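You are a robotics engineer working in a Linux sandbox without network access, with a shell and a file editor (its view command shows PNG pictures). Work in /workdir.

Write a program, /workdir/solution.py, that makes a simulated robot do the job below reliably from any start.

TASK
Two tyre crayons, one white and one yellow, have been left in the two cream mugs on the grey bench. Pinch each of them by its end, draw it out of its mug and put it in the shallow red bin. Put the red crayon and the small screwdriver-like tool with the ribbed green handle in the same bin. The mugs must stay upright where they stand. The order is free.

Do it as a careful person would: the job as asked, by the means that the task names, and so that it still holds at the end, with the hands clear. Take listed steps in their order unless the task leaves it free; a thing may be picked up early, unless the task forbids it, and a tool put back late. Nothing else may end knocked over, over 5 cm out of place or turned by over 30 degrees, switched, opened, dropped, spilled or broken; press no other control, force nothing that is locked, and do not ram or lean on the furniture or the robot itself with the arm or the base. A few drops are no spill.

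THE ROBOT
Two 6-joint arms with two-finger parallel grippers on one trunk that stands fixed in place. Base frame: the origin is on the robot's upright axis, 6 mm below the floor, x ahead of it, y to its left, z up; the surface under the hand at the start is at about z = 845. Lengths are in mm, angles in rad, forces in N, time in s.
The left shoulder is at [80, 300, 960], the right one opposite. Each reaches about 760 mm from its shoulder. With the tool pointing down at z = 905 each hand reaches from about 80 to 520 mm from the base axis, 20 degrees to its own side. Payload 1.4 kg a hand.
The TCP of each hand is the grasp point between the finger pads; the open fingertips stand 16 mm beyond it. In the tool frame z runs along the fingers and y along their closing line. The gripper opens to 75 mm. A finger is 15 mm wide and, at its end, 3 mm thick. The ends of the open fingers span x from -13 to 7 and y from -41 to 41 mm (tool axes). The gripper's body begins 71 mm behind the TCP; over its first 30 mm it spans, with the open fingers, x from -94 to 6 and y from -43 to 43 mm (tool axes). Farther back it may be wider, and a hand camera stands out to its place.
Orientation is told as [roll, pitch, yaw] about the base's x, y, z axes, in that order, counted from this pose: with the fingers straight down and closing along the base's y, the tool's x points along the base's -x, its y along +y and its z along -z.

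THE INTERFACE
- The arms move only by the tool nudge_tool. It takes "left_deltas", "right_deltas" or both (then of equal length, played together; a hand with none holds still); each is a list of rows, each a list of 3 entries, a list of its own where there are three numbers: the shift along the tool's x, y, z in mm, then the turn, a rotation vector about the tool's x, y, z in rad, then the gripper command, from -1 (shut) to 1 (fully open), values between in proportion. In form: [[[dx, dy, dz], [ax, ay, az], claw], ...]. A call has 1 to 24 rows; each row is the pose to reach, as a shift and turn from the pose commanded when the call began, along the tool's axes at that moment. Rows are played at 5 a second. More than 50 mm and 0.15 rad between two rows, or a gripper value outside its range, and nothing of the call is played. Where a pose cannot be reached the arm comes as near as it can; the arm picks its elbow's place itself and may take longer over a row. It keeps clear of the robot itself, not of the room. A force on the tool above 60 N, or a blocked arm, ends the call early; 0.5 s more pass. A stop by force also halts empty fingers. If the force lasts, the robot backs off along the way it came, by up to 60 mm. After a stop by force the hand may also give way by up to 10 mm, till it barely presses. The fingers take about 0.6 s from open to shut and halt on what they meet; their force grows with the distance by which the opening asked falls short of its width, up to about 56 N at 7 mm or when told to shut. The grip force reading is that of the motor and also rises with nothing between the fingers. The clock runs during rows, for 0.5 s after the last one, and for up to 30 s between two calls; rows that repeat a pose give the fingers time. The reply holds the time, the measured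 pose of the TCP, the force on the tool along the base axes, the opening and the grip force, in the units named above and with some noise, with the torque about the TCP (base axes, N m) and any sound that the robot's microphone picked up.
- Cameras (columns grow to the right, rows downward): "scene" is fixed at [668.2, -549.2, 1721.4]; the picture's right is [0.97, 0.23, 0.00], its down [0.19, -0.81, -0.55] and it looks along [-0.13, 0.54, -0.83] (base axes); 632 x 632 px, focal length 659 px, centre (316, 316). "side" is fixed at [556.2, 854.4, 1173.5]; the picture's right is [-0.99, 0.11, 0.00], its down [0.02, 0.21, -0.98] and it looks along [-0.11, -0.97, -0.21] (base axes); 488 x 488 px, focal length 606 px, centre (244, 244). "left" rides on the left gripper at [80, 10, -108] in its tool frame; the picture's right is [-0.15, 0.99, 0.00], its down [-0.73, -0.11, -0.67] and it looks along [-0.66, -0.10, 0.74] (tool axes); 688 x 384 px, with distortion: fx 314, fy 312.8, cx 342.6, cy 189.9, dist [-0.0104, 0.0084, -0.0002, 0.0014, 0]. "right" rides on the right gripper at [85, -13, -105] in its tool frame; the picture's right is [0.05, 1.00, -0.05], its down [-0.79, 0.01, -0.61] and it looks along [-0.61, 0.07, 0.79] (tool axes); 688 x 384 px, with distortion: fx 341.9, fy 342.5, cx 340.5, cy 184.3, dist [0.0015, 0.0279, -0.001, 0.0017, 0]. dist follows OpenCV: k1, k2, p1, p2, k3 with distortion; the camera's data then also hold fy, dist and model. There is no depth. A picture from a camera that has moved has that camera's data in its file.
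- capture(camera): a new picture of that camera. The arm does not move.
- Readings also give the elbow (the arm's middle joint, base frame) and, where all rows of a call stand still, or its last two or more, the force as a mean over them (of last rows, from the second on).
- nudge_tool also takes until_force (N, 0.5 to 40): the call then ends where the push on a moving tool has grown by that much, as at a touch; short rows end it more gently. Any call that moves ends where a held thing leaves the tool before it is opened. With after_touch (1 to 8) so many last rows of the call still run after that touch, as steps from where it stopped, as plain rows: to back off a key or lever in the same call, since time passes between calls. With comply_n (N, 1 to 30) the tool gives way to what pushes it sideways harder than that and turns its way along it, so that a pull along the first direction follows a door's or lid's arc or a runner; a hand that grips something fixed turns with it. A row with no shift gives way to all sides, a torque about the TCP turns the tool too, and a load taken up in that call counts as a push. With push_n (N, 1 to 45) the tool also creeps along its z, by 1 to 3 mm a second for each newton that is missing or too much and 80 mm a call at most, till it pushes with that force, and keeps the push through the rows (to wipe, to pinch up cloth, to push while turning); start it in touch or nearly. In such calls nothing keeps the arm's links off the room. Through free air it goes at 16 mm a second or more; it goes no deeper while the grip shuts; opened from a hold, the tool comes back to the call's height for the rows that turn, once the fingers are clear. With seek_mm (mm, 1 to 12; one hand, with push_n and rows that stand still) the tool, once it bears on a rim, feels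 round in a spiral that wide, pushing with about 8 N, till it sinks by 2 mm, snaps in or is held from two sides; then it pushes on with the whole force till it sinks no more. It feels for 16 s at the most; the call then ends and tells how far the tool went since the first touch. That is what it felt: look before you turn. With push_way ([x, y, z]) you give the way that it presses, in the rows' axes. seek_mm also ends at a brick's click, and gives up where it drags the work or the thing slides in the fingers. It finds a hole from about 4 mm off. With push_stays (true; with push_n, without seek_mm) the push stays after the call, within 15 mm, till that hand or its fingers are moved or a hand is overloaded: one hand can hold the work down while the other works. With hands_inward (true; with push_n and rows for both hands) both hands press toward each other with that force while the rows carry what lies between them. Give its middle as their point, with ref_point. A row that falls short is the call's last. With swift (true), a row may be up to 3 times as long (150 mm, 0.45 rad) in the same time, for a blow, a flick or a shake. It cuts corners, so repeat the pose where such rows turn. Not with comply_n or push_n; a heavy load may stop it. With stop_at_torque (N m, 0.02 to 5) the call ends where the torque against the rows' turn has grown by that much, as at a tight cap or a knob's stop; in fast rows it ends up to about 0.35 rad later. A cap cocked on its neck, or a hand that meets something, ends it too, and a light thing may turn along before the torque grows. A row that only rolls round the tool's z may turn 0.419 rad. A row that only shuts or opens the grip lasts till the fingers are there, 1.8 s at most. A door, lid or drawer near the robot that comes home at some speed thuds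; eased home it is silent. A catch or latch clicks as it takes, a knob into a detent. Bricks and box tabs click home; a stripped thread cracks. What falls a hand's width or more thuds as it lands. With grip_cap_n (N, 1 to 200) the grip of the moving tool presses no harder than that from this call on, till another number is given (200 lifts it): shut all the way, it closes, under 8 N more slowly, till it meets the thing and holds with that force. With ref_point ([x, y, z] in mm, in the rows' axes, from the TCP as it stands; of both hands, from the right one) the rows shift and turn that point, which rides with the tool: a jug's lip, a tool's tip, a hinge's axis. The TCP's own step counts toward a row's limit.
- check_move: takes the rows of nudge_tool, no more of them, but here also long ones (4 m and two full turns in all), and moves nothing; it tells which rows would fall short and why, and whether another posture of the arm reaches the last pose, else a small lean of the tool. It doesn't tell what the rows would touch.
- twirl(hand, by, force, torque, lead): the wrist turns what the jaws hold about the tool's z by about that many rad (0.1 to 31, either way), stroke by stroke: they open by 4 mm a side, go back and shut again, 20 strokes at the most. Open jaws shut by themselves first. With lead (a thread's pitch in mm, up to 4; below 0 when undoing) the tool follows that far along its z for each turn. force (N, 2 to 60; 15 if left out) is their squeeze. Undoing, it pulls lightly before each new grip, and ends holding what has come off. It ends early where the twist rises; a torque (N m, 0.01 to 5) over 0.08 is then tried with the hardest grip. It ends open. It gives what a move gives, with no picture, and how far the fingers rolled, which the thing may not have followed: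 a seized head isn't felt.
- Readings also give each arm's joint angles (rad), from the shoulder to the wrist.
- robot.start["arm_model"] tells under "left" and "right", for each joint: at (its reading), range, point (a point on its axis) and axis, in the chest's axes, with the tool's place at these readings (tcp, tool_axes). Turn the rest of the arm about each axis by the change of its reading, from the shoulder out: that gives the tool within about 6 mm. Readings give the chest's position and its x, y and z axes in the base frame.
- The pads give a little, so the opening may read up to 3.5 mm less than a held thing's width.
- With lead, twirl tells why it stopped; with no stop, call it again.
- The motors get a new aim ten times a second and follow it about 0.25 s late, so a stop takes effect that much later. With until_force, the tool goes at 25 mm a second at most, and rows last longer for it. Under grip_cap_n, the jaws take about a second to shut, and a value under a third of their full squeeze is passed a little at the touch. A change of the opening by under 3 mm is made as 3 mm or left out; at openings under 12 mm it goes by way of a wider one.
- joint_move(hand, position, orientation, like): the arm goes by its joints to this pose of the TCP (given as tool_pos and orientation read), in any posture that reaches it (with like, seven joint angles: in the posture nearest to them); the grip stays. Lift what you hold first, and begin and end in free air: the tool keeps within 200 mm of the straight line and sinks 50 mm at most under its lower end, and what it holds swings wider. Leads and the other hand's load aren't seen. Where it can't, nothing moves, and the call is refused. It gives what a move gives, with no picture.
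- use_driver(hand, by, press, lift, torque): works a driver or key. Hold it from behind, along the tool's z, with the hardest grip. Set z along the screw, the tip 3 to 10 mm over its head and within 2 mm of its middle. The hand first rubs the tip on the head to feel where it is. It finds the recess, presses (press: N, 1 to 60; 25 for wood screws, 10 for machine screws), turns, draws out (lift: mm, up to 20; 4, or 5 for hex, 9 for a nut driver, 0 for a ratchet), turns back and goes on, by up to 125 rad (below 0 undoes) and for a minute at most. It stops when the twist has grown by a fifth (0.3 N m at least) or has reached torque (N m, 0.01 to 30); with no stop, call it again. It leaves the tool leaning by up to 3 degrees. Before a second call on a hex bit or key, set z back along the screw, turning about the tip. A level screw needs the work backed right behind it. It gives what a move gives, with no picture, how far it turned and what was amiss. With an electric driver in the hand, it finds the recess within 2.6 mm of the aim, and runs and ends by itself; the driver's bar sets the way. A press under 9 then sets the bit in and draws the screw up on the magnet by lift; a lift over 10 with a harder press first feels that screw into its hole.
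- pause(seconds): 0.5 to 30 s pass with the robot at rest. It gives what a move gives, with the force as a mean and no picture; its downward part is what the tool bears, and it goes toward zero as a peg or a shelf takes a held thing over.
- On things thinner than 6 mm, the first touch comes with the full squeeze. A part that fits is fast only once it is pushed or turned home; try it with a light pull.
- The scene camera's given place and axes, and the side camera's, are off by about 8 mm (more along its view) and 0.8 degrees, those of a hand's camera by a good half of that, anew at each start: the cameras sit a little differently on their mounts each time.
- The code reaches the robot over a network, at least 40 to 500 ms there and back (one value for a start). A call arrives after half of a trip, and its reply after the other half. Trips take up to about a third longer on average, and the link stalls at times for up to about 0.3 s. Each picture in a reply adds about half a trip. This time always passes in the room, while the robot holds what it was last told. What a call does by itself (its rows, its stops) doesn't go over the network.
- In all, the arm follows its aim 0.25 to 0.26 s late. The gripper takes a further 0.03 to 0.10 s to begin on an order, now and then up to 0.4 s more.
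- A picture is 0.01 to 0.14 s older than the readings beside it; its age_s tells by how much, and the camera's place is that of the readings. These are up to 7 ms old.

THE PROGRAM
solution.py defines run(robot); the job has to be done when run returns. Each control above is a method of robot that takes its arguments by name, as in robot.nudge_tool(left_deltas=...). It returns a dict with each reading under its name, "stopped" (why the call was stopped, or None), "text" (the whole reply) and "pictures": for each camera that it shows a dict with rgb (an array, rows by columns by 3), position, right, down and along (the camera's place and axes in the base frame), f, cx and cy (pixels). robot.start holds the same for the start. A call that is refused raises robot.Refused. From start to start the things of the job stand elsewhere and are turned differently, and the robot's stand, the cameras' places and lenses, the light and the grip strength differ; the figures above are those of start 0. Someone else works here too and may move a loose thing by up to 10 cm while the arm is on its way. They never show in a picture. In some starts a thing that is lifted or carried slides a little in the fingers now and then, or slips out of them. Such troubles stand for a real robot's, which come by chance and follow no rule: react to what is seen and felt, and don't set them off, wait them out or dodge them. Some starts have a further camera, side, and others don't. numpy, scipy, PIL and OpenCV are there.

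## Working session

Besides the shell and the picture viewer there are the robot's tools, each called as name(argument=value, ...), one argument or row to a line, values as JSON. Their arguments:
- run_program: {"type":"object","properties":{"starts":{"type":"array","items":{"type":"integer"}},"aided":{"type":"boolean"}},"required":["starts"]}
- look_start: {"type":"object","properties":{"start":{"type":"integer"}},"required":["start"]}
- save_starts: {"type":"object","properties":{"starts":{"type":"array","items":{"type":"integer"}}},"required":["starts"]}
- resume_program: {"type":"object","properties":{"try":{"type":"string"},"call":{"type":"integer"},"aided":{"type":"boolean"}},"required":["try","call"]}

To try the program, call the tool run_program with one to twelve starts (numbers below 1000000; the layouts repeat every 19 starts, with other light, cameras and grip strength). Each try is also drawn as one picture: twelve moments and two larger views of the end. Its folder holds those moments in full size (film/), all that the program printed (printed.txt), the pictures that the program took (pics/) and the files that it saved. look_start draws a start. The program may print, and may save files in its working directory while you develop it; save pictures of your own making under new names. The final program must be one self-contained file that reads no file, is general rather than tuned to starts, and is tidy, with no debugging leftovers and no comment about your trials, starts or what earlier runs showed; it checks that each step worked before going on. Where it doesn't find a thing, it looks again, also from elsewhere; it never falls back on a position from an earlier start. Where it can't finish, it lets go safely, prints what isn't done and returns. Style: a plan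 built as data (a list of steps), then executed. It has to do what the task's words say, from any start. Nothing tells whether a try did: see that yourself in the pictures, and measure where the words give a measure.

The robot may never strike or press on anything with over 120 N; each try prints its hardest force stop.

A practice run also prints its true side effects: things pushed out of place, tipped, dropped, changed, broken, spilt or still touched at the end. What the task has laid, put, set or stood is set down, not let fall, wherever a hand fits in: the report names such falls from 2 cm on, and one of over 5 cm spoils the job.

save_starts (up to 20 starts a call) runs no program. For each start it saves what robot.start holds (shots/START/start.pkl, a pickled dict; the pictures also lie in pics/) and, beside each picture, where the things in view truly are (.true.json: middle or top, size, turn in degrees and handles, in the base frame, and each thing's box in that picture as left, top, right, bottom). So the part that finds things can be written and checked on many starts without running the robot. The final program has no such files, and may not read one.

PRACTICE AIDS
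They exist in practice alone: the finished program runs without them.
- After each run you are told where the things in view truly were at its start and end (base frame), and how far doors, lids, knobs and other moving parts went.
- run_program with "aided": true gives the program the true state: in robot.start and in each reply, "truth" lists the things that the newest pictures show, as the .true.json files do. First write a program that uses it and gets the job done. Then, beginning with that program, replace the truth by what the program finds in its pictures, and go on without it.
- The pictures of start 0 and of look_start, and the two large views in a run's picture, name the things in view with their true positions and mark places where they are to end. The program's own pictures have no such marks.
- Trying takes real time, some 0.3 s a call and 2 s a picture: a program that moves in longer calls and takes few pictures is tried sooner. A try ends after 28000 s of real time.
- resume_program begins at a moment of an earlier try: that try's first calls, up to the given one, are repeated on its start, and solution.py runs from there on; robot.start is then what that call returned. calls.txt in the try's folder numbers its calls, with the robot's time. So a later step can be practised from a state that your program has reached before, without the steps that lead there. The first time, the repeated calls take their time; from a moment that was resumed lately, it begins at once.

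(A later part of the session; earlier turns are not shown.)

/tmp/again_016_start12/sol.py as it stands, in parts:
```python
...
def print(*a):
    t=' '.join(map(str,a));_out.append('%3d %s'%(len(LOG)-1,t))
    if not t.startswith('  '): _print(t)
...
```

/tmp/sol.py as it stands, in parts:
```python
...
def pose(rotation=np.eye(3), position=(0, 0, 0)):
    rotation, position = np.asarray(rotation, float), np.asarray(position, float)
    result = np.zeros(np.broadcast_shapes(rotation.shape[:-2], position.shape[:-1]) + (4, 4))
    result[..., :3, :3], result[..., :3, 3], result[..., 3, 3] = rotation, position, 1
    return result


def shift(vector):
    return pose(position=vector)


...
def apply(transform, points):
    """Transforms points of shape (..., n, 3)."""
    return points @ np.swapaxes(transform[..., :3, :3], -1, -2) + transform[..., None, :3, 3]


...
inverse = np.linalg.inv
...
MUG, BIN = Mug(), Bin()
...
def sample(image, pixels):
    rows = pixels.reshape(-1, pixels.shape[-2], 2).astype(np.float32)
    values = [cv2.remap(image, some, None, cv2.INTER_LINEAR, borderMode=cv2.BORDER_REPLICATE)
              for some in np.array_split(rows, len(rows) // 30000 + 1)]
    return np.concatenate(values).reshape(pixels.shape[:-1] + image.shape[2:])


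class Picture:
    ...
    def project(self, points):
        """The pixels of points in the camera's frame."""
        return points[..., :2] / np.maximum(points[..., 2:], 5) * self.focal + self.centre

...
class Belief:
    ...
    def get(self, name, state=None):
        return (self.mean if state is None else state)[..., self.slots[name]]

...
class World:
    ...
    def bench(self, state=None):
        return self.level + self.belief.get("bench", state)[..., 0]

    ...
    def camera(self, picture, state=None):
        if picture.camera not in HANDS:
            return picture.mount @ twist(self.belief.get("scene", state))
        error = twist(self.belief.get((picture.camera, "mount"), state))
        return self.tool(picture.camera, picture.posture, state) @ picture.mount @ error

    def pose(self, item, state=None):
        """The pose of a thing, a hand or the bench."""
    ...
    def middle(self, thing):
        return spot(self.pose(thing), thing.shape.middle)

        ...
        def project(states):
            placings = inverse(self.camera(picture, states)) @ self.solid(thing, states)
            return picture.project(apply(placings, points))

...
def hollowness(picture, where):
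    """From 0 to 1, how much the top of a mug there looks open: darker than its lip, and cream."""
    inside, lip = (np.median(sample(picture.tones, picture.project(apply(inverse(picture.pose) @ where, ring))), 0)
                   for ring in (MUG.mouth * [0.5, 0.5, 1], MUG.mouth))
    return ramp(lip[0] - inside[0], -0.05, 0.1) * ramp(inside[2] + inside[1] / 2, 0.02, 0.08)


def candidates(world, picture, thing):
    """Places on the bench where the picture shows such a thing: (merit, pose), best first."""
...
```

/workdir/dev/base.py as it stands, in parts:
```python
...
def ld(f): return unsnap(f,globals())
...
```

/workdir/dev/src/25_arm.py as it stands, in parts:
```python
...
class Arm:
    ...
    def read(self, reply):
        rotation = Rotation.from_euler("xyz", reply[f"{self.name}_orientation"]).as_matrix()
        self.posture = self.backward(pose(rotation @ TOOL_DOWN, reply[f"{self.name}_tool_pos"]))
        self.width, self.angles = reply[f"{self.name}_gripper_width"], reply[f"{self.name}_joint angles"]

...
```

```bash
cd /workdir && cat dev/src/45_find.py
```

```text
# ------------------------------------------------------------------------------ finding

def bare_parts(picture):
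    """Where the picture shows bench or wall: large, even and without colour."""
    even = ndimage.gaussian_gradient_magnitude(picture.tones[..., 0], 1.5) < 0.022
    parts, _ = ndimage.label(ndimage.binary_opening(even & (likeness(picture.tones, "grey") > 0.5), iterations=3))
    return (parts > 0) & (np.bincount(parts.ravel())[parts] > 3000)


def openness(picture, where):
    """The share of bare bench round a crayon that lies there; a white label has next to none."""
    around = apply(where, grid(np.linspace(0, CRAYON.length, 12), [-30, -22, 22, 30], [0]))
    pixels = picture.project(apply(inverse(picture.pose), around))
    return np.mean(sample(picture.unhidden & bare_parts(picture), pixels))


def hollowness(picture, where):
    """From 0 to 1, how much the top of a mug there looks open: darker than its lip, and cream."""
    inside, lip = (np.median(sample(picture.tones, picture.project(apply(inverse(picture.pose) @ where, ring))), 0)
                   for ring in (MUG.mouth * [0.5, 0.5, 1], MUG.mouth))
    return ramp(lip[0] - inside[0], -0.05, 0.1) * ramp(inside[2] + inside[1] / 2, 0.02, 0.08)


def candidates(world, picture, thing):
    """Places on the bench where the picture shows such a thing: (merit, pose), best first."""
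    shape, to_camera = thing.shape, inverse(picture.pose)
    others = [other for other in world.known() if thing not in (other, other.carrier)]
    free = picture.unhidden.copy()
    for other in others:
        free &= ~picture.silhouette(other.shape, to_camera @ world.solid(other), 2)
    level = world.bench() + shape.rest + shape.middle[2]
    cells = grid(*(np.arange(*ends, 40) for ends in WORK_AREA), [level])
    shifts = grid(np.arange(-20, 21, 4), np.arange(-20, 21, 4), [0])
    pixels = picture.project(apply(to_camera, cells[:, None] + shifts))
    cover = (likeness(sample(picture.tones, pixels), thing.colours.split()[0]) * sample(free, pixels)).mean(1)
    order = np.argsort(-cover)[:300 if shape is MUG else 16]
    results = []
    for cell in cells[order[cover[order] > (0.05 if shape.rest else 0.6)]]:
        span = max(1.8, 3 * picture.focal[0] / norm(spot(to_camera, cell)))
        for yaw in [0] if shape is MUG else np.radians(np.arange(0, 360, 7.5)):
            where = pose(turn(Z, yaw), cell) @ shift(-shape.middle)
            points, outward = picture.outline(shape, to_camera @ where)
            points, outward = (values[::len(values) // 50 + 1] for values in (points, outward))
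            pixels = picture.project(apply(to_camera, apply(where, points) + shifts[:, None]))
            merits = (picture.evidence if shape is MUG else picture.contour)(pixels, outward, thing.colours, span)
            merits = np.where(sample(free, pixels), merits, 0.25).mean(1)
            where = shift(shifts[merits.argmax()]) @ where
            results.append((merits.max() * (hollowness(picture, where) if shape is MUG else 1), where))
    distinct = []
    for merit, where in sorted(results, key=lambda result: -result[0]):
        if merit > 0.55 and all(norm(spot(where - kept, shape.middle)) > 60 for _, kept in distinct):
            distinct.append((merit, where))
    if "white" in thing.colours:
        distinct = [(merit, where) for merit, where in distinct if merit * openness(picture, where) > 0.45]
    return distinct[:3]


def try_at(world, picture, thing, carrier, where, spreads, needed=0.6):
    """Takes the thing to be about there if the newest picture of a camera bears that out."""
    belief = world.belief
    was, before = dict(vars(thing)), (belief.mean.copy(), belief.covariance.copy())
    world.put(thing, carrier, where, spreads)
    if world.match(picture, thing, needed):
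        world.note(picture, thing)
        return True
    vars(thing).update(was)
    belief.mean, belief.covariance = before
    return False


def discover(world, picture, thing, within=np.inf):
    """Searches the picture for the thing on the bench, so far at most from where it was."""
    was = None if thing.base is None else world.middle(thing)
    return any(try_at(world, picture, thing, None, where, world.FREE)
               for _, where in candidates(world, picture, thing)
               if was is None or norm(spot(where, thing.shape.middle) - was) < within)


def check_ends(world, thing):
    """Turns the bin or a lying rod end for end if its pictures speak for that."""
    flip = turn_about(thing.shape.middle, Z, np.pi)
    changes = [pose()] + [shift(step * X) @ flip for step in ((4, 10, 16) if thing.shape is CRAYON else (0,))]
    merits = np.zeros(len(changes))
    for (picture, placing), (index, change) in itertools.product(thing.views.items(), enumerate(changes)):
        camera = world.pose(thing) @ inverse(placing)
        _, pixels, outward, _ = world.visible(picture, thing, camera, world.solid(thing) @ change)
        if len(pixels):
            merits[index] += (picture.contour(pixels, outward, thing.colours) - 0.5).sum()
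    if merits.argmax():
        world.correct(thing, changes[merits.argmax()])


def look(world, camera):
    """Takes a picture, fits what is known to it, and searches it for what seems to have moved."""
    picture = world.capture(camera)
    world.fit(picture)
    for thing in picture.missing:
        if thing.carrier is None:
            discover(world, picture, thing, 140)
            if picture in thing.views: print(f"   rediscovered {thing.name} in {camera}", world.middle(thing).round())  #DEV
    for thing in world.known():
        if picture in thing.views and thing.shape is not MUG and thing.carrier is None:
            check_ends(world, thing)
    return picture


def tube_merits(holder, poses, centres, radii, colours, ends=False):
    """How well a tube fits the last pictures of its holder, for each pose in the holder's frame."""
    tangents = unit(np.gradient(centres, axis=0)) @ np.swapaxes(poses[:, :3, :3], 1, 2)
    centres, merits = apply(poses, centres), np.zeros(len(poses))
    for picture, placing in holder.views.items():
        eye = inverse(placing)[:3, 3]
        zoom = picture.focal[0] / norm(eye - centres[:, -1].mean(0))
        sideways = radii[:, None] * unit(np.cross(tangents, eye - centres))
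        borders = [(centres + sideways, centres, 1), (centres - sideways, centres, 1)]
        if ends:
            borders.append(((centres + 2 * tangents)[:, -1:], centres[:, -1:], 4))
        for points, inner, weight in borders:
            pixels = picture.project(apply(placing, points))
            outward = unit(pixels - picture.project(apply(placing, inner)))
            shown = sample(picture.unhidden, pixels) * ~holder.shape.hides(points, eye)
            evidence = picture.evidence(pixels, outward, colours, max(1.8, 1.5 * zoom))
            merits += weight * zoom * ((evidence - 0.35) * shown).sum(1)
    return merits


def find_handle(world, mug):
    turns = pose(turn(Z, np.radians(np.arange(0, 360, 3))))
    merits = tube_merits(mug, turns, MUG.handle, np.full(len(MUG.handle), 5.8), "cream")
    world.correct(mug, turns[merits.argmax()])


def standing_poses():
    """The ways in which a crayon can stand in a mug: upright, or leaning on its lip."""
    feet = grid(np.arange(-28, 29, 2), np.arange(-28, 29, 2), [MUG.floor])
    upright = pose(frame(Z, Y), feet[norm(feet[:, :2]) < 29])
    ways = grid(np.radians(np.arange(0, 360, 4)), np.arange(-28, 21, 4), np.arange(-18, 19, 6))
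    heading, x, y = ways[norm(ways[:, 1:]) < 29].T
    feet = np.stack([x, y, MUG.floor + 2.4 - 0.075 * x], -1)
    reach = MUG.lip * X + (MUG.height - MUG.wall) * Z - feet
    clear = (CRAYON.radius(norm(reach)) + MUG.wall) / norm(reach)
    axes = unit(unit(reach) + clear[:, None] * unit(np.cross(reach, Y)))
    leaning = pose(turn(Z, heading)) @ pose(frame(axes, unit(np.cross(Z, axes))), feet)
    return np.concatenate([upright, leaning])


def find_in_mug(mug, rod):
    """The best merit and pose for the crayon in the mug; a leaning one tends to lie across the middle."""
    poses, places = standing_poses(), np.array([50, 58, 66, 74, 80, 86, 91, 96, 101, 105, 109, 113])
    merits = tube_merits(mug, poses, places[:, None] * X, CRAYON.radius(places), rod.colours, True)
    merits -= 0.1 * np.cross(poses[:, :3, 3], unit(poses[:, :3, 0] * (X + Y)))[:, 2]**2
    return merits.max(), poses[merits.argmax()]


def lying_poses(shape):
    """The ways in which a rod can lie in the bin: on the floor, or with an end or both on other rods."""
    x, y, yaw, first, last = grid(np.arange(-36, 37, 6), np.arange(-42, 43, 2), np.arange(0, 360, 4),
                                  [0, 16], [0, 16]).T
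    middles = np.stack([x, y, BIN.floor + shape.rest + (first + last) / 2], -1)
    poses = pose(turn(Z, np.radians(yaw)) @ turn(Y, (first - last) / 90), middles) @ shift(-shape.length / 2 * X)
    beads, radii = shape.beads(2)
    return poses[(BIN.room(apply(poses, beads)) - radii).min(1) > -3]


def find_in_bin(world, picture, rod):
    """Searches the picture for the rod in the bin; tells whether it is there.

    It shows as a band of its colour, lighter than the floor and with an edge on either side.
    """
    shape, placing, colours = rod.shape, world.bin.views[picture], rod.colours.replace("brass", "")
    poses, eye = lying_poses(shape), inverse(placing)[:3, 3]
    centres = apply(poses, np.linspace(2, shape.body - 4, 10)[:, None] * X)
    middle = picture.project(apply(placing, centres))
    tones, span = sample(picture.tones, middle), max(1.8, 2 * picture.focal[0] / norm(eye))
    floor = np.average(tones[..., 0], weights=likeness(tones, world.bin.colours) + 1e-9)
    signs = [likeness(tones, colours), ramp(tones[..., 0] - floor, 0.1, 0.3)]
    sideways = shape.rest * unit(np.cross(poses[:, None, :3, 0], eye - centres))
    for points in (centres + sideways, centres - sideways):
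        pixels = picture.project(apply(placing, points))
        edge = picture.evidence(pixels, unit(pixels - middle), colours, span)
        signs.append(np.where(BIN.hides(points, eye), 0.45, edge))
    shown = sample(picture.unhidden, middle) * ~BIN.hides(centres + shape.rest / 2 * Z, eye)
    tip = sample(picture.tones, picture.project(apply(placing @ poses, np.outer(shape.length - [4, 10], X))))
    merits = ((np.min(signs, 0) - 0.3) * shown).mean(1) + 0.04 * likeness(tip, rod.colours).mean(1)
    found = merits.max() > (0.38 if colours == world.bin.colours else 0.12)
    print("   in bin", rod.name, picture.camera, "merit %.2f" % merits.max(), spot(poses[merits.argmax()], shape.middle).round())  #DEV
    if found:
        world.put(rod, world.bin, world.pose(world.bin) @ poses[merits.argmax()], np.zeros(6))
    return found


def map_clutter(world, pictures):
    """A grid of distances to whatever else stands on the bench, carved out of the pictures."""
    ranges = [np.arange(*ends, CELL) for ends in (*WORK_AREA, (0, 360))]
    cells = grid(*ranges).reshape(*map(len, ranges), 3) + (world.bench() + CELL / 2) * Z
    empty, foreign = np.zeros((2,) + cells.shape[:3])
    for picture in pictures:
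        to_camera, shown, bare = inverse(world.camera(picture)), picture.unhidden.copy(), bare_parts(picture)
        for thing in world.known():
            shown &= ~picture.silhouette(thing.shape, to_camera @ world.solid(thing), 2)
        pixels = picture.project(apply(to_camera, cells))
        empty += sample(shown & bare, pixels)
        foreign += sample(shown & ~bare, pixels)
    filled = np.logical_and.accumulate((foreign > 1) & (empty == 0), axis=2) & (ranges[2] < 240)
    filled &= ndimage.binary_opening(filled[..., 3], iterations=2)[..., None]
    filled &= world.distance(cells[:, :, :1], world.known()) > 25
    nearest = min([world.middle(thing)[0] for thing in world.known()], default=0)
    filled &= cells[..., 0] > np.where(np.abs(cells[..., 1]) > 380, 340, nearest - 50)     # not the robot itself
    if not filled.any():
        return None
    outside, inside = (ndimage.distance_transform_edt(part) - 0.5 for part in (~filled, filled))
    return CELL * np.where(filled, -inside, outside)
```

```bash
cd /workdir && cat dev/src/60_plan.py
```

```text
# ------------------------------------------------------------------------ choosing poses

def minimise(cost, *bounds):
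    """About the lowest cost within the bounds and its parameters, by differential evolution."""
    random, (low, high) = np.random.default_rng(0), np.transpose(bounds)
    free = np.count_nonzero(high - low)
    trials = random.uniform(low, high, (500 * free, len(bounds)))
    kept = trials[np.argsort(cost(trials))[:25 * free]]
    costs = cost(kept)
    for _ in range(10 * free):
        leaders = random.choice(kept[np.argsort(costs)[:len(kept) // 6]], len(kept))
        strides = leaders - kept + random.permutation(kept) - random.permutation(kept)
        trials = np.clip(kept + random.uniform(0.1, 1, (len(kept), 1)) * strides, low, high)
        new = cost(trials)
        kept, costs = np.where((new < costs)[:, None], trials, kept), np.minimum(new, costs)
    return costs.min(), kept[costs.argmin()]


def hand_balls(arm, width):
    """Centres and radii of balls that cover the fingers, open and closed, the gripper body and its camera."""
    finger = Fingers(width).corners(np.array([16.0, 12, 7, 2, -4, -10, -17, -24, -32, -40, -47, -50, -62]))
    closed = Fingers(THINNEST).corners(np.array([16.0, 7, -4]))
    finger = np.vstack([finger, closed, [[1, width / 2 + 1.5, 16], [-80, width / 2 + 22, -49]]])
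    fingers = np.vstack([finger, finger * [1, -1, 1]])
    groups = [(fingers, 0.06 * (16 - fingers[:, 2])),
              (grid([-8, -44, -80], [-44, -15, 15, 44], [-76]), 20),
              (grid([-44], [0], [-115, -170]), 40),
              (np.linspace(arm.camera, [0, 0, -135], 4), 25)]
    return (np.vstack([centres for centres, _ in groups]),
            np.concatenate([np.broadcast_to(radii, len(centres)) for centres, radii in groups]))


def arm_balls(world, hand, postures, width):
    """The same for hand and forearm at the given postures, in the base frame."""
    arm = world.arms[hand]
    centres, radii = hand_balls(arm, width)
    forearm = np.linspace(X, Y, 5) @ arm.joints(postures)
    return (np.concatenate([apply(world.tool(hand, postures), centres), forearm], -2),
            np.append(radii, [55] * 5))


def clutter_gaps(world, centres):
    if world.clutter is None:
        return np.full(centres.shape[:-1], 99.0)
    cells = np.round((centres - [WORK_AREA[0][0], WORK_AREA[1][0], world.bench()]) / CELL).astype(int)
    inside = np.clip(cells, 0, np.array(world.clutter.shape) - 1)
    return world.clutter[tuple(np.moveaxis(inside, -1, 0))] + CELL * norm(cells - inside)


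def wall_gap(world, centres, radii):
    """The least gap between the balls and bin or mugs; the fingers may not straddle a wall."""
    holders, fingers = [thing for thing in world.known() if thing.shape in (BIN, MUG)], radii < 10
    gap = (world.distance(centres[:, ~fingers], holders) - radii[~fingers]).min(1)
    for holder in holders:
        near = norm(centres[:, 0] - world.middle(holder)) < 210
        points = apply(inverse(world.solid(holder)), centres[near][:, fingers])
        either_side = (holder.shape.clearances(points) - radii[fingers]).min(-1).max(0)
        gap[near] = np.minimum(gap[near], either_side)
    return gap


def awkwardness(world, hand, tools, width, rod=None, floor=0.0, margin=0.0):
    """The cost of tool poses for being near the joints' limits or near anything but the rod."""
    postures = world.posture(hand, tools)
    slack = world.arms[hand].slack(postures) - norm((world.tool(hand, postures) - tools)[:, :3, 3]) / 200
    centres, radii = arm_balls(world, hand, postures, width)
    rods = [other for other in world.rods.values() if other in world.known() and other is not rod]
    gap = wall_gap(world, centres, radii) - margin
    rod_gap, clutter_gap, height = ((distances - radii).min(1) for distances in (
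        world.distance(centres, rods), clutter_gaps(world, centres), centres[..., 2] - world.bench()))
    again = sum(np.exp(-((tools - tried)[:, :3, :3]**2).sum((1, 2)) / 0.3) for tried in world.tried)
    return (8 * again + 15 * lack(slack, 0.15) + 1500 * lack(slack, 0.01) + 8 * postures[:, 4]**4
            + 20 * lack(gap, 2.5) + 3 * lack(gap, 4.5) + 0.25 * lack(gap, 12)
            + 20 * lack(height - floor, 1.5) + 0.7 * lack(rod_gap, 2)
            + 0.3 * lack(clutter_gap, 15) + 1.5 * lack(clutter_gap, 0))


def way_out(tool, height):
    """A lift that begins along the pads, so that neither finger sweeps what is between them.

    A tilted hand also backs off, to keep the place in view.
    """
    _, closing, forward = np.moveaxis(tool[..., :3, :3], -1, 0)
    away = unit(Z - forward * ramp(forward[..., 2:], -0.7, -0.45))
    along = unit(away - closing * (away * closing).sum(-1, keepdims=True))
    return min(height, NEAR) * along + max(height - NEAR, 0) * unit(Z - 1.5 * forward)


def way_up(world, hand, tool, lift, pivot=None, wanted=0.0):
    """Tool poses along a lift, pitched up about the pivot as wanted or as the arm's reach needs."""
    arm = world.arms[hand]
    pivot = tool[:3, 3] if pivot is None else pivot
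    axis, angles = unit(np.cross(tool[:3, 3] - arm.base, Z)), np.linspace(-0.5, 1.5, 101)
    ends = shift(lift) @ turn_about(pivot, axis, angles) @ tool
    costs = (lack(arm.slack(world.posture(hand, ends)), min(0.05, norm(lift) / 200))
             + lack(-ends[:, 2, 2], 0.15) + 0.15 * np.abs(angles - wanted))
    angle, shares = angles[costs.argmin()], np.linspace(0, 1, 9)
    return shift(shares[:, None] * lift) @ turn_about(pivot, axis, shares * angle) @ tool


def way_across(world, hand, goal):
    """Postures from the present one to the goal, rising on the way as far as needed."""
    arm, other = world.arms[hand], world.arms[HANDS[hand == "left"]]
    shares = np.linspace(0, 1, 25)[1:, None]
    hump = np.sin(np.pi * shares).clip(0)**0.6 * [0, -1, 0, 0, 0, 0]
    rises = np.arange(0, 0.6, 0.05)
    ways = arm.posture + (goal - arm.posture) * (3 - 2 * shares) * shares**2 + rises[:, None, None] * hump
    centres, radii = arm_balls(world, hand, ways, arm.width)
    for thing in world.known():
        if thing.carrier == hand:
            beads, sizes = thing.shape.beads()
            held = apply(world.tool(hand, ways) @ inverse(world.tool(hand)) @ world.pose(thing), beads)
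            centres, radii = np.concatenate([centres, held], -2), np.append(radii, sizes)
    parked = apply(other.forward(other.posture), grid([-20], [0], [-30, -100, -170]))
    gaps = np.min([world.distance(centres, [thing for thing in world.known() if thing.carrier != hand]),
                   centres[..., 2] - world.bench(), clutter_gaps(world, centres),
                   norm(centres[..., None, :] - parked).min(-1) - 70], 0)
    costs = (lack((gaps - radii).min(-1), 25)**2).mean(1) + 30 * rises + 1e4 * lack(arm.slack(ways).min(1), -0.03)
    return ways[costs.argmin()]


@dataclass
class Pinch:
    cost: float
    hand: str
    opening: float      # how far the fingers are open on the way there
    grip: np.ndarray    # the tool's pose in the rod's frame
    cover: float        # how long a piece of the rod's thick part lies between the pads
    width: float        # how thick the rod is there
    lean: float         # the lean that is left when the hand has stood the rod up


def pad_insets(shape, in_hand, first=0.5):
    """Places along a rod, how far each lies within the pads' edges, and how far to one side."""
    places = np.arange(first, shape.length)
    x, y, z = np.moveaxis(apply(in_hand, places[:, None] * X), -1, 0)
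    insets = np.min([Fingers.edge - x, Fingers.places[-1] - z, z + 9,
                     0.73 * (x - np.interp(z, Fingers.places, Fingers.slant))], 0)
    return places, insets, y


def pad_weights(shape, in_hand):
    """Places along a rod, and how well each lies between the pads."""
    places, insets, _ = pad_insets(shape, in_hand)
    return places, ramp(insets, -1, 4)


def bite(shape, in_hand):
    """How far the rod stands out toward a pad, and how steeply it tapers into the pads from there.

    A steep wedge is squeezed out of the fingers.  The taper allows for a hand that is a little off.
    """
    misses = np.multiply.outer([0, -2.5, 2.5], np.cross(in_hand[..., :3, 0], Y))
    places, insets, aside = pad_insets(shape, shift(misses) @ in_hand, shape.length * 0.6)
    squares = [shape.radius(places + 2)**2 - lack(insets, short)**2 for short in (0, 3)]
    rim, within = (np.where(square > 0, np.sqrt(np.abs(square)) + [aside, -aside], -9).max(-1) for square in squares)
    tapers = np.maximum((rim - within).max(0) / 3, lack(within.mean(0), 3))
    return rim[:, 0].max(0), np.sqrt(np.mean(tapers**2, 0))


def pinched_place(shape, in_hand):
    places, weights = pad_weights(shape, in_hand)
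    return np.average(places, weights=weights + 1e-9)


def stood_up(world, rod, lean):
    """The crayon's pose when it stands in the middle of its mug with that lean."""
    where = world.pose(rod)
    rotation = turn(unit(np.cross(where[:3, 0], Z)), np.arccos(min(where[2, 0], 1)) - lean)
    foot = spot(world.pose(rod.carrier), np.multiply.outer(MUG.floor + CRAYON.rest * lean, Z))
    return pose(rotation @ where[:3, :3], foot)


def choose_pinch(world, rod, hands, to_stand_up=False):
    """The best way to pinch the rod where it is: by its end in a mug, or else near its middle."""
    shape, where, standing = rod.shape, world.pose(rod), rod.carrier in world.mugs
    margin = 1.5 * (standing and not to_stand_up)

    def grips(trials):
        place, spin, slant, depth, skew, _ = np.moveaxis(trials, -1, 0)
        rotation = turn(X, spin) @ turn(Z, skew) @ turn(Y, -np.pi / 2 - slant) @ turn(Z, roll)
        return pose(rotation, place[..., None] * X) @ shift(-depth[..., None] * Z + X)

    def covers(grip):
        places, weights = pad_weights(shape, inverse(grip))
        return weights @ (places < shape.body), weights @ (places >= shape.body)

    def cost(trials):
        tools, (thick, thin) = where @ grips(trials), covers(grips(trials))
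        place, _, slant, depth, skew, lean = trials.T
        passed = [tools, shift(way_out(tools, NEAR)) @ tools]
        if to_stand_up:
            bulge, taper = bite(shape, inverse(grips(trials)))
            costs = (100 * taper**2 + 20 * lack(opening / 2 - bulge, 3.5) + 0.5 * lack(thick + thin, 20)
                     + 2 * lack(thick + thin, 8) + 20 * skew**2 + 45 * lean)
            passed.append(stood_up(world, rod, lean) @ grips(trials))
        elif standing:
            costs = 1.5 * lack(thick + 0.3 * thin, 20) + 12 * np.abs(slant - 1.15)
        else:
            costs = 0.02 * (place - 0.55 * shape.body)**2 + 2.5 * lack(-depth, -8) + 4 * (slant - np.pi / 2)**2
        return (costs + 15 * tools[:, 2, 1]**2 + 200 * lack(-tools[:, 2, 2], 0.35)
                + np.max([awkwardness(world, hand, poses, opening, rod, margin=margin) for poses in passed], 0))

    wide, square = 2 * shape.rest + APPROACH, [(0, 0), (0, 0)]
    if to_stand_up:
        ranges = [(opening, [places, (-3.5, 3.5), (0, 1.7), (2, 15), (-0.45, 0.45), (0, 0.33)])
                  for opening, places in ((wide - 4, (100, 114)), (wide - 4, (88, 100)), (wide - 10, (104, 116)))]
    elif standing:
        ranges = [(wide, [(88, 114), (-3.5, 3.5), (-0.3, 1.5), (2, 13)] + square)]
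    else:
        ranges = [(wide, [(15, shape.body - 12), (-0.9, 0.9), (0.5, 2.65), (6, 15)] + square)]
    options = []
    for hand, roll, (opening, bounds) in itertools.product(hands, [0] if margin else [0, np.pi], ranges):
        value, best = minimise(cost, *bounds)
        places, weights = pad_weights(shape, inverse(grips(best)))
        options.append(Pinch(value + 10 * hands.index(hand), hand, opening, grips(best), covers(grips(best))[0],
                             2 * np.max(shape.radius(places) * (weights > 0)), best[-1]))
        options[-1].p = np.append(best, bite(shape, inverse(grips(best))))  #DEV
        if options[-1].cost < 10:
            break
    return min(options, key=lambda option: option.cost)


@dataclass
class Laying:
    cost: float
    site: Thing         # the bin, or a free place of its size
    tools: np.ndarray   # tool poses in the site's frame, from the first touch to letting go
    swing: float        # how far the rod turns between the pads meanwhile


def choose_laying(world, rod, site):
    """The best way to lay the held rod down flat: one end touches, then the other follows."""
    shape, hand, where = rod.shape, rod.carrier, world.pose(site)
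    in_hand = inverse(world.tool(hand)) @ world.pose(rod)
    pinched = X * pinched_place(shape, in_hand)
    upside_down = np.pi * (in_hand[2, 2] > 0)
    beads, radii = shape.beads()
    laid = [thing for thing in world.known() if thing.carrier is site]

    def poses(trials, share):
        x, y, yaw, bank, pitch, kept, height = np.moveaxis(trials, -1, 0)
        slope = np.clip(pitch, -kept, kept)
        final = pose(turn(Z, yaw) @ turn(Y, slope) @ turn(X, bank + upside_down)) @ shift(-shape.length / 2 * X)
        lowest = (apply(final, beads)[..., 2] - radii).min(-1)
        final = shift(np.stack([x, y, BIN.floor + height - lowest], -1)) @ final
        foot, swing = np.where((pitch > 0)[..., None], beads[-1], beads[0]), (pitch - slope) * np.cos(upside_down)
        first, now = (final @ turn_about(foot, Y, angle) for angle in (swing, (1 - share) * swing))
        return shift(spot(now - first, pinched)) @ first @ inverse(in_hand), now, np.abs(swing), norm(foot - pinched)

    def cost(trials):
        first, (last, final, swing, lever) = poses(trials, 0)[0], poses(trials, 1)
        points = apply(final, beads)
        room = (BIN.room(apply(inverse(world.scale(site)), points)) - radii).min(1)
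        apart = (world.distance(apply(where, points), laid) - radii).min(1)
        fall = spot(final, 1.1 * shape.middle)[:, 2] - BIN.floor - shape.rest
        return (fall + 0.15 * lack(-fall, -10)**2 + 8 * lack(room, 4) + 1.5 * lack(room, 8) + 1.5 * lack(apart, 2)
                + (3 * (swing > 0) + 14 * swing) * (1 + lack(lever, 28)) + 3 * trials[:, 3]**2
                + 0.15 * (BIN.width - np.abs(points[..., 1]).min(1)) + 300 * lack(-last[:, 2, 2], 0.25)
                + np.maximum(awkwardness(world, hand, where @ first, 2 * shape.rest, rod, BIN.floor),
                             awkwardness(world, hand, where @ last, 2 * shape.rest + RELEASE, rod, BIN.floor)))

    value, best = min((minimise(cost, (-25, 25), (-38, 38), (yaw - 0.9, yaw + 0.9), (-0.95, 0.95), (-1, 1),
                                (0.05, 0.3), (0, 16)) for yaw in (0, np.pi)), key=lambda result: result[0])
    tools, _, swing, _ = poses(best, np.linspace(0, 1, 9))
    print("   laying cost %.0f swing %.0f fall %.0f" % (value, 57.3 * swing, spot(poses(best, 1)[1], 1.1 * shape.middle)[2] - 3 - shape.rest), best.round(2))  #DEV
    return Laying(value, site, tools, swing)
```

```bash
cd /workdir && cat dev/src/70_steps.py dev/src/80_run.py
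```

```text
# -------------------------------------------------------------------------------- moves

def straight(first, last):
    """Poses on the straight way from one to the other."""
    step = inverse(first) @ last
    vector = np.append(step[:3, 3], Rotation.from_matrix(step[:3, :3]).as_rotvec())
    return first @ twist(np.linspace(0, 1, 9)[1:, None] * vector)


def apart(shape, first, second):
    """How far a shape at one pose is from itself at another."""
    return norm(apply(first - second, np.vstack(shape.parts))).max()


def glide(world, hand, tools, pace=9.0):
    world.arms[hand].follow(world.posture(hand, tools), pace)


def rise(world, hand):
    """Takes the fingers up off what is between them."""
    tool = world.tool(hand)
    near, far = (way_up(world, hand, tool, way_out(tool, height)) for height in (NEAR, HOVER))
    glide(world, hand, np.concatenate([near, straight(near[-1], far[-1])]), 12)


def park(world, hands=HANDS):
    for hand in hands:
        arm = world.arms[hand]
        if norm(arm.posture - arm.rest) > 0.1:
            arm.follow(way_across(world, hand, arm.rest))


def travel(world, hand, posture, opening=None):
    """Moves one arm through the free air, with the other out of its way."""
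    park(world, set(HANDS) - {hand})
    holding = any(thing.carrier == hand for thing in world.known())
    world.arms[hand].follow(way_across(world, hand, posture), opening=None if holding else opening)


def nearer_first(world, thing):
    return sorted(HANDS, key=lambda hand: norm(world.middle(thing) - world.arms[hand].base))


def view_from(world, hand, point, place, tilt=0.0, aside=0.0):
    """Looks at a point, with the tool tilted about so far and the point at that place in its frame."""
    heading = turn(Z, np.arctan2(*(point - world.arms[hand].base)[1::-1]) + aside)
    tilts, opening = np.arange(0, 1.5, 0.05), 40
    tools = pose(heading @ turn(Y, -tilts) @ TOOL_DOWN, point) @ inverse(shift(place))
    best = np.argmin(awkwardness(world, hand, tools, opening, margin=15) + 10 * np.abs(tilts - tilt))
    print("   view", hand, place, "tilt %.2f awk %.0f" % (tilts[best], awkwardness(world, hand, tools, opening, margin=15)[best]))  #DEV
    travel(world, hand, world.posture(hand, tools[best]), opening)
    return look(world, hand)


def outlooks(world):
    """Pictures of the bench from ever more places."""
    park(world)
    yield look(world, "scene")
    for hand, arm in world.arms.items():
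        for posture in arm.outlooks:
            travel(world, hand, posture, 3)
            yield look(world, hand)


def seek(world, thing):
    """Looks round until the thing is seen on the bench; tells whether it was."""
    return any(picture in thing.views or discover(world, picture, thing) for picture in outlooks(world))


def watch(world, hand, thing, planned, limit=14, doubt=1.5, must_show=True):
    """Looks from the hand and makes sure that the thing is still about where it was."""
    ground = thing.carrier or thing
    world.belief.loosen(ground, [doubt, doubt, 0, 0, 0, 0.015 * (ground.shape is not MUG)])
    picture = look(world, hand)
    print("   watch", thing.name, {t.name[:7]: round(float(v), 2) for t, v in picture.shares.items() if v is not None}, (spot(world.pose(thing) - planned, thing.shape.middle)).round(1))  #DEV
    seen = picture in ground.views or picture in thing.views
    if must_show and not seen and (ground in picture.missing or look(world, "scene") not in ground.views):
        raise Trouble(f"the {ground.name} is not to be seen where it was")
    if apart(thing.shape, planned, world.pose(thing)) > limit:
        raise Trouble(f"the {thing.name} has moved")
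    return picture


def close_in(world, hand, thing, tool, opening=None, check=lambda picture: None):
    """Brings the tool down to a pose given in the thing's frame, looking on the way."""
    planned, arm = world.pose(thing), world.arms[hand]
    lying = isinstance(thing.shape, Rod) and thing.carrier is None

    def above(height):
        goal = world.pose(thing) @ tool
        steeper = min(0.85 - np.arccos(-goal[2, 2]), 0) if opening and height > NEAR else 0
        return way_up(world, hand, goal, way_out(goal, height) if opening else height * Z, None, steeper)[-1]

    world.tried.append(planned @ tool)
    travel(world, hand, world.posture(hand, above(HOVER)), opening)
    check(watch(world, hand, thing, planned))
    for height in (NEAR, NEAR / 3, 0, 0) if thing.carrier else (NEAR, 0):
        if norm((world.tool(hand) - above(height))[:3, 3]) > 4:
            glide(world, hand, straight(world.tool(hand), above(height)), 5 + height / 5)
        watch(world, hand, thing, planned, must_show=not lying)
        arm.settle(world.posture(hand, above(height)), 1 + height / 15)
    leeway = 8 if opening else [16, 16, 24]     # a held rod may come to rest on another one
    if norm((world.tool(hand) - above(0))[:3, 3] / leeway) > 1:
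        raise Trouble(f"the {hand} hand does not get down to the {thing.name}")


def take(world, rod, pinch, force):
    """Closes the fingers on the rod, and opens them again if they meet something else or nothing."""
    T = world.pose(rod) @ pinch.grip  #DEV
    print("   pinch", rod.name, pinch.hand, "cost %.0f cover %.0f tilt %.0f bank %.0f" % (pinch.cost, pinch.cover, 57.3 * np.arccos(-T[2, 2]), 57.3 * np.arcsin(T[2, 1])), pinch.p.round(2))  #DEV
    if pinch.cost > 120:
        raise Trouble(f"no hand can get at the {rod.name}")
    arm = world.arms[pinch.hand]
    close_in(world, pinch.hand, rod, pinch.grip, pinch.opening)
    arm.grip(0, force)
    print("   width", arm.width, "expected %.1f" % pinch.width)  #DEV
    if not THINNEST < arm.width < pinch.width + 3:
        arm.grip(pinch.opening)
        raise Trouble(f"the fingers did not close on the {rod.name}")
    world.tried.clear()


def feel(world, rod):
    """Makes sure that the rod is between the fingers."""
    if not THINNEST < world.arms[rod.carrier].width < 2 * rod.shape.rest + 4:
        world.forget(rod)
        raise Trouble(f"the {rod.name} is not in the fingers")


def set_in_middle(world, rod):
    """Takes a crayon by the little that sticks out and stands it in the middle of its mug."""
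    mug = rod.carrier
    pinch = choose_pinch(world, rod, nearer_first(world, mug), to_stand_up=True)
    hand, arm = pinch.hand, world.arms[pinch.hand]
    take(world, rod, pinch, FIRM / 2)
    grip, upright = inverse(world.pose(rod)) @ world.tool(hand), stood_up(world, rod, pinch.lean)
    last = way_up(world, hand, upright @ grip, 6 * Z, upright[:3, 3])[-1]
    tools = straight(shift(6 * Z) @ world.pose(rod), last @ inverse(grip)) @ grip
    width, stand = arm.width, world.pose(mug)
    world.forget(rod)
    for part in np.array_split(tools, 4):
        glide(world, hand, part, 5)
        watch(world, hand, mug, stand, 6, 6)
        if abs(arm.width - width) > 2.5:
            raise Trouble(f"the {rod.name} has shifted in the fingers")
    glide(world, hand, straight(last, shift(-5.5 * Z) @ last), 3)
    arm.settle(world.posture(hand, shift(-5.5 * Z) @ last), 2)
    print("   width", arm.width)  #DEV
    world.capture(hand)  #DEV
    arm.grip(2 * CRAYON.rest + APPROACH)
    rise(world, hand)


def let_go(world, rod, laying):
    """Lowers the rod's raised end, opens the fingers and takes them away."""
    hand, arm = rod.carrier, world.arms[rod.carrier]
    feel(world, rod)
    world.tried.clear()
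    world.forget(rod)
    if laying.swing:
        tools = world.pose(laying.site) @ laying.tools
        with suppress(Trouble):
            arm.grip(0, LIGHT)
            glide(world, hand, tools, 6)
            arm.settle(world.posture(hand, tools[-1]), 3)
        print("   width", arm.width)  #DEV
        world.capture(hand)  #DEV
    arm.grip(2 * rod.shape.rest + RELEASE)
    rise(world, hand)


def search_mug(world, mug, rod):
    """Looks into the mug from several sides; tells whether the crayon is in it."""
    mug.views = {}
    if not seek(world, mug):
        return False
    for view in (((-30, 0, 170), 0.2, -0.5), ((-30, 0, 170), 0.2, 0.5), ((15, 0, 70), 0.7, 0)):
        view_from(world, nearer_first(world, mug)[0], spot(world.pose(mug), MUG.height * Z), *view)
    if len(mug.views) < 3:
        raise Trouble("a mug is not to be seen where it was")
    find_handle(world, mug)
    merit, where = find_in_mug(mug, rod)
    print("   in mug", rod.name, "merit %.0f lean %.0f" % (merit, 57.3 * np.arccos(where[2, 0])), "foot r %.0f" % norm(where[:2, 3]), len(mug.views))  #DEV
    if merit < 14:
        return False
    sway = 0.01 if where[2, 0] > 0.999 else 0.05
    world.put(rod, mug, world.pose(mug) @ where, [0.7, 1.2, 1.2, 0, sway, sway], CRAYON.body)
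    for picture in list(mug.views):
        world.fit(picture)
    print("   EST", (spot(world.pose(rod), 57.5 * X) - world.pose(mug)[:3, 3])[:2].round(), "yaw %.0f" % (57.3 * np.arctan2(*world.pose(rod)[1::-1, 0])), "@%.0f" % world.pose(mug)[1, 3])  #DEV
    return True


def bin_views(world):
    """Pictures of the bin from ever more places."""
    if seek(world, world.bin):
        yield list(world.bin.views)[-1]
        for hand, aside in itertools.product(nearer_first(world, world.bin), (-0.4, 0.4)):
            yield view_from(world, hand, world.middle(world.bin), (-60, 0, 170), 0, aside)


def search_bin(world, rod):
    """Tells whether the rod is in the bin, and notes where the others there lie now."""
    laid = [thing for thing in world.known() if thing.carrier is world.bin]
    for picture in bin_views(world):
        if picture in world.bin.views:
            laid = [other for other in laid if not find_in_bin(world, picture, other)]
            if find_in_bin(world, picture, rod):
                return True
    return False


# -------------------------------------------------------------------------------- steps

def get_ready(world):
    """Takes both hands up and back."""
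    for arm in world.arms.values():
        arm.follow(arm.backward(shift(np.linspace(0 * Z, 90 * Z, 9)) @ arm.forward(arm.posture)))
        arm.follow(np.linspace(arm.posture, arm.rest, 12))
        arm.anchor()


def find_fingers(world):
    """Learns how each hand's camera sits, from the fingers at ever wider openings."""
    for hand, arm in world.arms.items():
        for posture in (arm.rest, *arm.outlooks):
            travel(world, hand, posture)
            world.belief.reset((hand, "mount"), world.ARM_ERRORS["mount"])
            pictures = []
            for opening in (14, 40, 72):
                arm.grip(opening)
                pictures.append(world.capture(hand))
            print("   fingers", hand, np.array([p.trust or 0 for p in pictures]), world.belief.get((hand, "mount"))[:3])  #DEV
            if all(picture.trust for picture in pictures):
                break


def survey(world):
    """Finds what stands and lies on the bench, and learns the arms' errors from it."""
    wanted, pictures = [thing for thing in world.things if thing.name not in IN_MUGS], []
    for picture in outlooks(world):
        pictures.append(picture)
        for thing in wanted:
            if thing.base is None and discover(world, picture, thing) and thing.shape is not MUG:
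                check_ends(world, thing)
    for mug in world.mugs:
        if mug.views:
            find_handle(world, mug)
    world.clutter = map_clutter(world, pictures)
    if world.bin.base is None:
        raise Trouble("the red bin was not found")


def locate(world, rod):
    """Finds the rod as it is now: in a mug, on the bench or in the bin."""
    if rod.name in IN_MUGS:
        world.forget(rod)
        mugs = sorted(world.mugs, key=lambda mug: -find_in_mug(mug, rod)[0])
        if any(search_mug(world, mug, rod) for mug in mugs):
            return
    if not seek(world, rod) and not search_bin(world, rod):
        raise Trouble(f"the {rod.name} was not found")


def stand_up(world, rod):
    """Stands the crayon up in its mug if too little of its end sticks out for a firm pinch."""
    mug = rod.carrier
    for _ in range(4):
        if mug is None:
            return
        pinch = choose_pinch(world, rod, nearer_first(world, mug)[:1])
        central = norm((spot(world.pose(rod), CRAYON.length * X) - world.middle(mug))[:2]) < 12
        if central or pinch.cover > 10 and pinch.cost < 30:
            return
        set_in_middle(world, rod)
        if not search_mug(world, mug, rod):
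            raise Trouble(f"the {rod.name} is not to be seen in its mug")


def grasp(world, rod):
    pinch = choose_pinch(world, rod, nearer_first(world, rod))
    take(world, rod, pinch, FIRM)
    held = inverse(world.tool(pinch.hand)) @ world.pose(rod)
    place = pinched_place(rod.shape, held)
    centred = pose(frame(unit(held[:3, 0] * (X + Z)), Y), spot(held, place * X) * (X + Z)) @ shift(-place * X)
    world.put(rod, pinch.hand, world.tool(pinch.hand) @ centred, [2, 0.3, 1.5, 0, 0.03, 0.01], place)
    feel(world, rod)


def lift(world, rod):
    """Draws the rod straight up, out of the middle of its mug if it stands in one."""
    hand, butt = rod.carrier, world.pose(rod)[:3, 3]
    mugs = [mug for mug in world.mugs if mug in world.known() and norm((world.middle(mug) - butt)[:2]) < MUG.lip]
    if mugs:
        way = spot(world.pose(mugs[0]), (MUG.height + 25) * Z) - butt
        glide(world, hand, way_up(world, hand, world.tool(hand), way, butt), 12)
    else:
        rise(world, hand)
    feel(world, rod)


def lay(world, rod):
    """Lays the rod down in the bin and lets it go there."""
    hand = rod.carrier
    arm, in_hand = world.arms[hand], inverse(world.tool(hand)) @ world.pose(rod)

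    def check_hold(picture):
        feel(world, rod)
        print("   HELD", spot(world.pose(rod), rod.shape.length / 2 * X).round())  #DEV
        world.belief.loosen(rod, [4, 0, 1, 0, 0.04, 0])
        share = world.match(picture, rod)
        print("   held", share, world.belief.get(rod), arm.width)  #DEV
        if apart(rod.shape, world.tool(hand) @ in_hand, world.pose(rod)) > 7:
            raise Trouble(f"the {rod.name} has shifted in the fingers")

    laying = choose_laying(world, rod, world.bin)
    if laying.cost > 150:
        set_aside(world, rod)
        raise Trouble(f"the {hand} hand cannot lay the {rod.name} in the bin as it holds it")
    close_in(world, hand, world.bin, laying.tools[0], check=check_hold)
    let_go(world, rod, laying)


def set_aside(world, rod):
    """Lays the held rod on a free part of the bench, where the hand nearer to the bin gets at it."""
    hand, others = rod.carrier, [thing for thing in world.known() if thing is not rod]
    places = grid(np.arange(420, 540, 20), np.arange(-240, 241, 20), [world.bench() + 10])
    patches = places[:, None] + grid([-50, 0, 50], [-50, 0, 50], [0])
    room = np.minimum(world.distance(patches, others), clutter_gaps(world, patches)).min(1)
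    wanted = [420, np.copysign(60, world.middle(world.bin)[1]), 0]
    place = places[np.argmax(room - 0.1 * norm(places * (X + Y) - wanted))] * (X + Y)
    sites = [Thing("free place", BIN, "grey", None, pose(turn(Z, yaw), place)) for yaw in (0, np.pi / 2)]
    laying = min((choose_laying(world, rod, site) for site in sites), key=lambda option: option.cost)
    way_down = way_up(world, hand, world.pose(laying.site) @ laying.tools[0], HOVER * Z)[::-1]
    travel(world, hand, world.posture(hand, way_down[0]))
    glide(world, hand, way_down)
    let_go(world, rod, laying)


def confirm(world, rod):
    if not search_bin(world, rod):
        raise Trouble(f"the {rod.name} is not to be seen in the bin")


def review(world):
    """Makes sure that both mugs still stand."""
    if not all(seek(world, mug) for mug in world.mugs):
        raise Trouble("a mug is not to be seen standing on the bench")


# --------------------------------------------------------------------------------- plan

@dataclass
class Step:
    action: object
    rod: Thing = None

    def carry_out(self, world):
        if self.rod is None:
            self.action(world)
        elif self.rod.carrier is not world.bin:
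            self.action(world, self.rod)


def make_plan(world):
    plan = [Step(get_ready), Step(find_fingers), Step(survey)]
    for name in IN_MUGS:
        plan += [Step(action, world.rods[name]) for action in (locate, stand_up, grasp, lift, lay, confirm)]
    for name in ON_BENCH:
        plan += [Step(action, world.rods[name]) for action in (locate, grasp, lift, lay, confirm)]
    return plan + [Step(review), Step(park)]


def back_off(world):
    """Takes a hand that is down among the things up again, open unless it carries a rod."""
    for rod in world.rods.values():
        if rod.carrier in HANDS:
            world.arms[rod.carrier].read(world.robot.pause(seconds=0.5))
            with suppress(Trouble):
                feel(world, rod)
    for hand, arm in world.arms.items():
        if not any(thing.carrier == hand for thing in world.known()) and arm.opening == 0:
            arm.grip(2 * CRAYON.rest + APPROACH)
        if world.tool(hand)[2, 3] < world.bench() + 135:
            rise(world, hand)


def run(robot):
    world = World(robot, {hand: Arm(robot, hand) for hand in HANDS})
    plan, index, failures = make_plan(world), 0, Counter()
    while index < len(plan):
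        step = plan[index]
        try:
            step.carry_out(world)
            index += 1
        except (Trouble, robot.Refused) as trouble:
            print(f"{step.action.__name__}: {trouble}")
            own = [place for place, other in enumerate(plan) if other is step or step.rod and other.rod is step.rod]
            failures[own[0]] += 1
            with suppress(Trouble, robot.Refused):
                back_off(world)
            held = step.rod and step.rod.carrier in HANDS
            if failures[own[0]] >= ATTEMPTS:
                index = own[-1] + 1
                if held:
                    with suppress(Trouble, robot.Refused):
                        set_aside(world, step.rod)
            elif not held:
                index = own[0]
    for rod in world.rods.values():
        if rod.carrier is not world.bin:
            print(f"Not done: the {rod.name} is not in the bin.")
```

```bash
cd /workdir && cat dev/build.sh dev/snap2.py dev/f1.py dev/base.py; ls runs | tail -8; ls /tmp/snap | wc -l
```

```text
cd /workdir
if [ "$1" = final ]; then cat dev/src/*.py | grep -v '#DEV$' > solution.py; else cat dev/src/*.py dev/rec.py > solution.py; fi
python3 dev/names.py
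"""snap2.py RUN...: pickles the world and the survey pictures"""
from snap import *
def two(d):
    g=load(d,out='/tmp/again_'+d);g['_print']=lambda *a:None;mc=g['map_clutter']
    def hook(w,pics):
        w.clutter=mc(w,pics)
        with open('/tmp/snap/sur_%s.pkl'%d,'wb') as f:
            p=Pk(f);p.g=g;p.dump((w,pics,g['P'].start.get('truth')))
        raise KeyboardInterrupt
    g['map_clutter']=hook
    try: g['run'](g['P'])
    except KeyboardInterrupt: pass
if __name__=='__main__':
    with Pool(2) as P: P.map(two,sys.argv[1:],1)
exec(open('/workdir/dev/base.py').read())
def one(f):
    w,pics,tr=ld(f);out=[]
    for name in ('white crayon','yellow crayon','red crayon','green tool'):
        rod=w.rods[name];true=w.middle(rod) if rod.base is not None else np.zeros(3);was=dict(vars(rod));b=(w.belief.mean.copy(),w.belief.covariance.copy())
        for p in pics:
            p.pose=w.camera(p)
            for m,where in candidates(w,p,rod):
                ok=try_at(w,p,rod,None,where,w.FREE)
                if ok:
                    mid=w.middle(rod);_,px,ow,sh=w.visible(p,rod,w.camera(p),w.solid(rod));con=p.contour(px,ow,rod.colours).mean()
                    im=np.clip(p.rgb[...,::-1],0,255).astype(np.uint8).copy()
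                    for u in px[::2]: cv2.circle(im,tuple(np.round(u).astype(int)),0,(0,255,0),-1)
                    out.append((name,norm(mid-true)<30,m,w.last[0],sh,con,openness(p,where),p.camera,cv2.getRectSubPix(im,(130,100),tuple(map(float,px.mean(0))))))
                vars(rod).update(was);w.belief.mean,w.belief.covariance=b[0].copy(),b[1].copy()
    return out
R=sum(Pool(2).map(one,snaps('sur')),[])
pickle.dump(R,open('/tmp/f1.pkl','wb'))
for name in ('white crayon','yellow crayon','red crayon','green tool'):
    for t in (True,False):
        A=np.array([r[2:7] for r in R if r[0]==name and r[1]==t])
        if len(A): print(name,t,len(A),'merit/support/share/contour/clutter\n',np.percentile(A,[0,10,50,90,100],axis=0).T.round(2).tolist())
F=sorted([r for r in R if not r[1]],key=lambda r:-r[6])[:28]
mont([r[-1] for r in F],7,'/workdir/dev/a.png',['%s %.2f %.2f %.2f'%(r[0][0],r[2],r[3],r[6]) for r in F],1.4)
import sys,pickle,glob,json,time,os
os.environ['OMP_NUM_THREADS']=os.environ['OPENBLAS_NUM_THREADS']='1'
sys.path.insert(0,'/workdir/dev')
from mont import mont
from snap import unsnap
src=''.join(open(f).read() for f in sorted(glob.glob('/workdir/dev/src/*.py')))
open('/tmp/sol.py','w').write(src)
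exec(compile(src,'/tmp/sol.py','exec'))
cv2.setNumThreads(1)
np.set_printoptions(precision=2,suppress=True,linewidth=190)
from multiprocessing import Pool
def ld(f): return unsnap(f,globals())
def snaps(k): return sorted(glob.glob('/tmp/snap/%s*.pkl'%k))
def true_in_mug(w,mug,tr):
    for T in tr[::-1]:
        for m in T:
            if m['name']!='mug': continue
            a=np.radians(m['yaw']);ax=np.array(m['centre'][:2])-19*np.array([np.cos(a),np.sin(a)])
            if norm(ax-w.pose(mug)[:2,3])>40: continue
            for t in T:
                if t['name']=='tyre crayon' and norm(t['centre'][:2]-ax)<40: return t['centre'][:2]-ax,t['yaw'],t['foot_top_z'][1]-m['foot_top_z'][0]
022_start48
022_start8
023_start1
023_start12
023_start13
023_start19
023_start52
023_start9
98
```

```bash
cd /workdir/dev && python3 snap2.py 023_start1 023_start9 2>&1 | tail -3; cat > /tmp/m1.py <<'E'
exec(open('/workdir/dev/base.py').read())
w,pics,tr=ld('/tmp/snap/sur_023_start1.pkl')
for t in tr: print(t['name'],t['centre'],t.get('yaw'))
for t in w.things: print(t.name, None if t.base is None else w.middle(t))
mug=[m for m in w.mugs if m.base is None]
print(mug[0].name if mug else None)
mug=mug[0]
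for p in pics:
    p.pose=w.camera(p)
    c=candidates(w,p,mug)
    where=pose(np.eye(3),[533,253,w.bench()])
    best=max(((hollowness(p,shift([dx,dy,0])@where),dx,dy) for dx in (-10,0,10) for dy in (-10,0,10)))
    inside, lip = (np.median(sample(p.tones, p.project(apply(inverse(p.pose) @ where, ring))), 0) for ring in (MUG.mouth * [0.5, 0.5, 1], MUG.mouth))
    print(p.camera,[(round(m,2),wh[:2,3].round()) for m,wh in c],'hollow',best,inside,lip)
E
python3 /tmp/m1.py
```

```text
tyre crayon [474.0, 386.0, 844.0] -35.0
parts bin [489.0, 111.0, 860.0] -166.0
tyre crayon [533.0, 258.0, 895.0] 68.0
valve core driver [523.0, -215.0, 847.0] 70.0
tyre crayon [519.0, -15.0, 900.0] -52.0
mug [515.0, 259.0, 883.0] 163.0
mug [492.0, -17.0, 883.0] -140.0
funnel [525.0, -443.0, 898.0] 44.0
oil filter [626.0, -137.0, 882.0] -92.0
motor oil bottle [638.0, -460.0, 947.0] 96.0
brake disc [574.0, 624.0, 859.0] -98.0
lid [638.0, -460.0, 1051.0] 96.0
shop rag [506.0, -650.0, 837.0] None
oil filter [644.0, -1.0, 882.0] -52.0
oil can [775.0, -390.0, 929.0] -46.0
oil filter [643.0, 350.0, 882.0] -107.0
red bin [492.4  107.93 857.82]
left mug [508.75  -8.76 886.42]
right mug None
green tool [ 516.54 -242.26  848.82]
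red crayon [472.11 388.2  846.31]
yellow crayon None
white crayon None
right mug
scene [] hollow (np.float32(1.0), 10, 10) [-0.26  0.06  0.15] [0.31 0.05 0.13]
left [] hollow (np.float32(0.0), 10, 10) [ 0.01 -0.02  0.01] [ 0.21 -0.    0.01]
left [] hollow (np.float32(0.41269165), -10, -10) [ 0.01 -0.02  0.02] [ 0.26 -0.02  0.  ]
left [] hollow (np.float32(0.0), 10, 10) [-0.27 -0.02  0.  ] [ 0.15 -0.    0.01]
right [] hollow (np.float32(0.8245432), 0, 0) [-0.19  0.01  0.06] [0.12 0.02 0.06]
right [] hollow (np.float32(0.9799538), 10, -10) [-0.53  0.01  0.06] [0.06 0.02 0.06]
right [] hollow (np.float32(0.8427813), 0, -10) [-0.26  0.01  0.06] [0.17 0.02 0.06]
```

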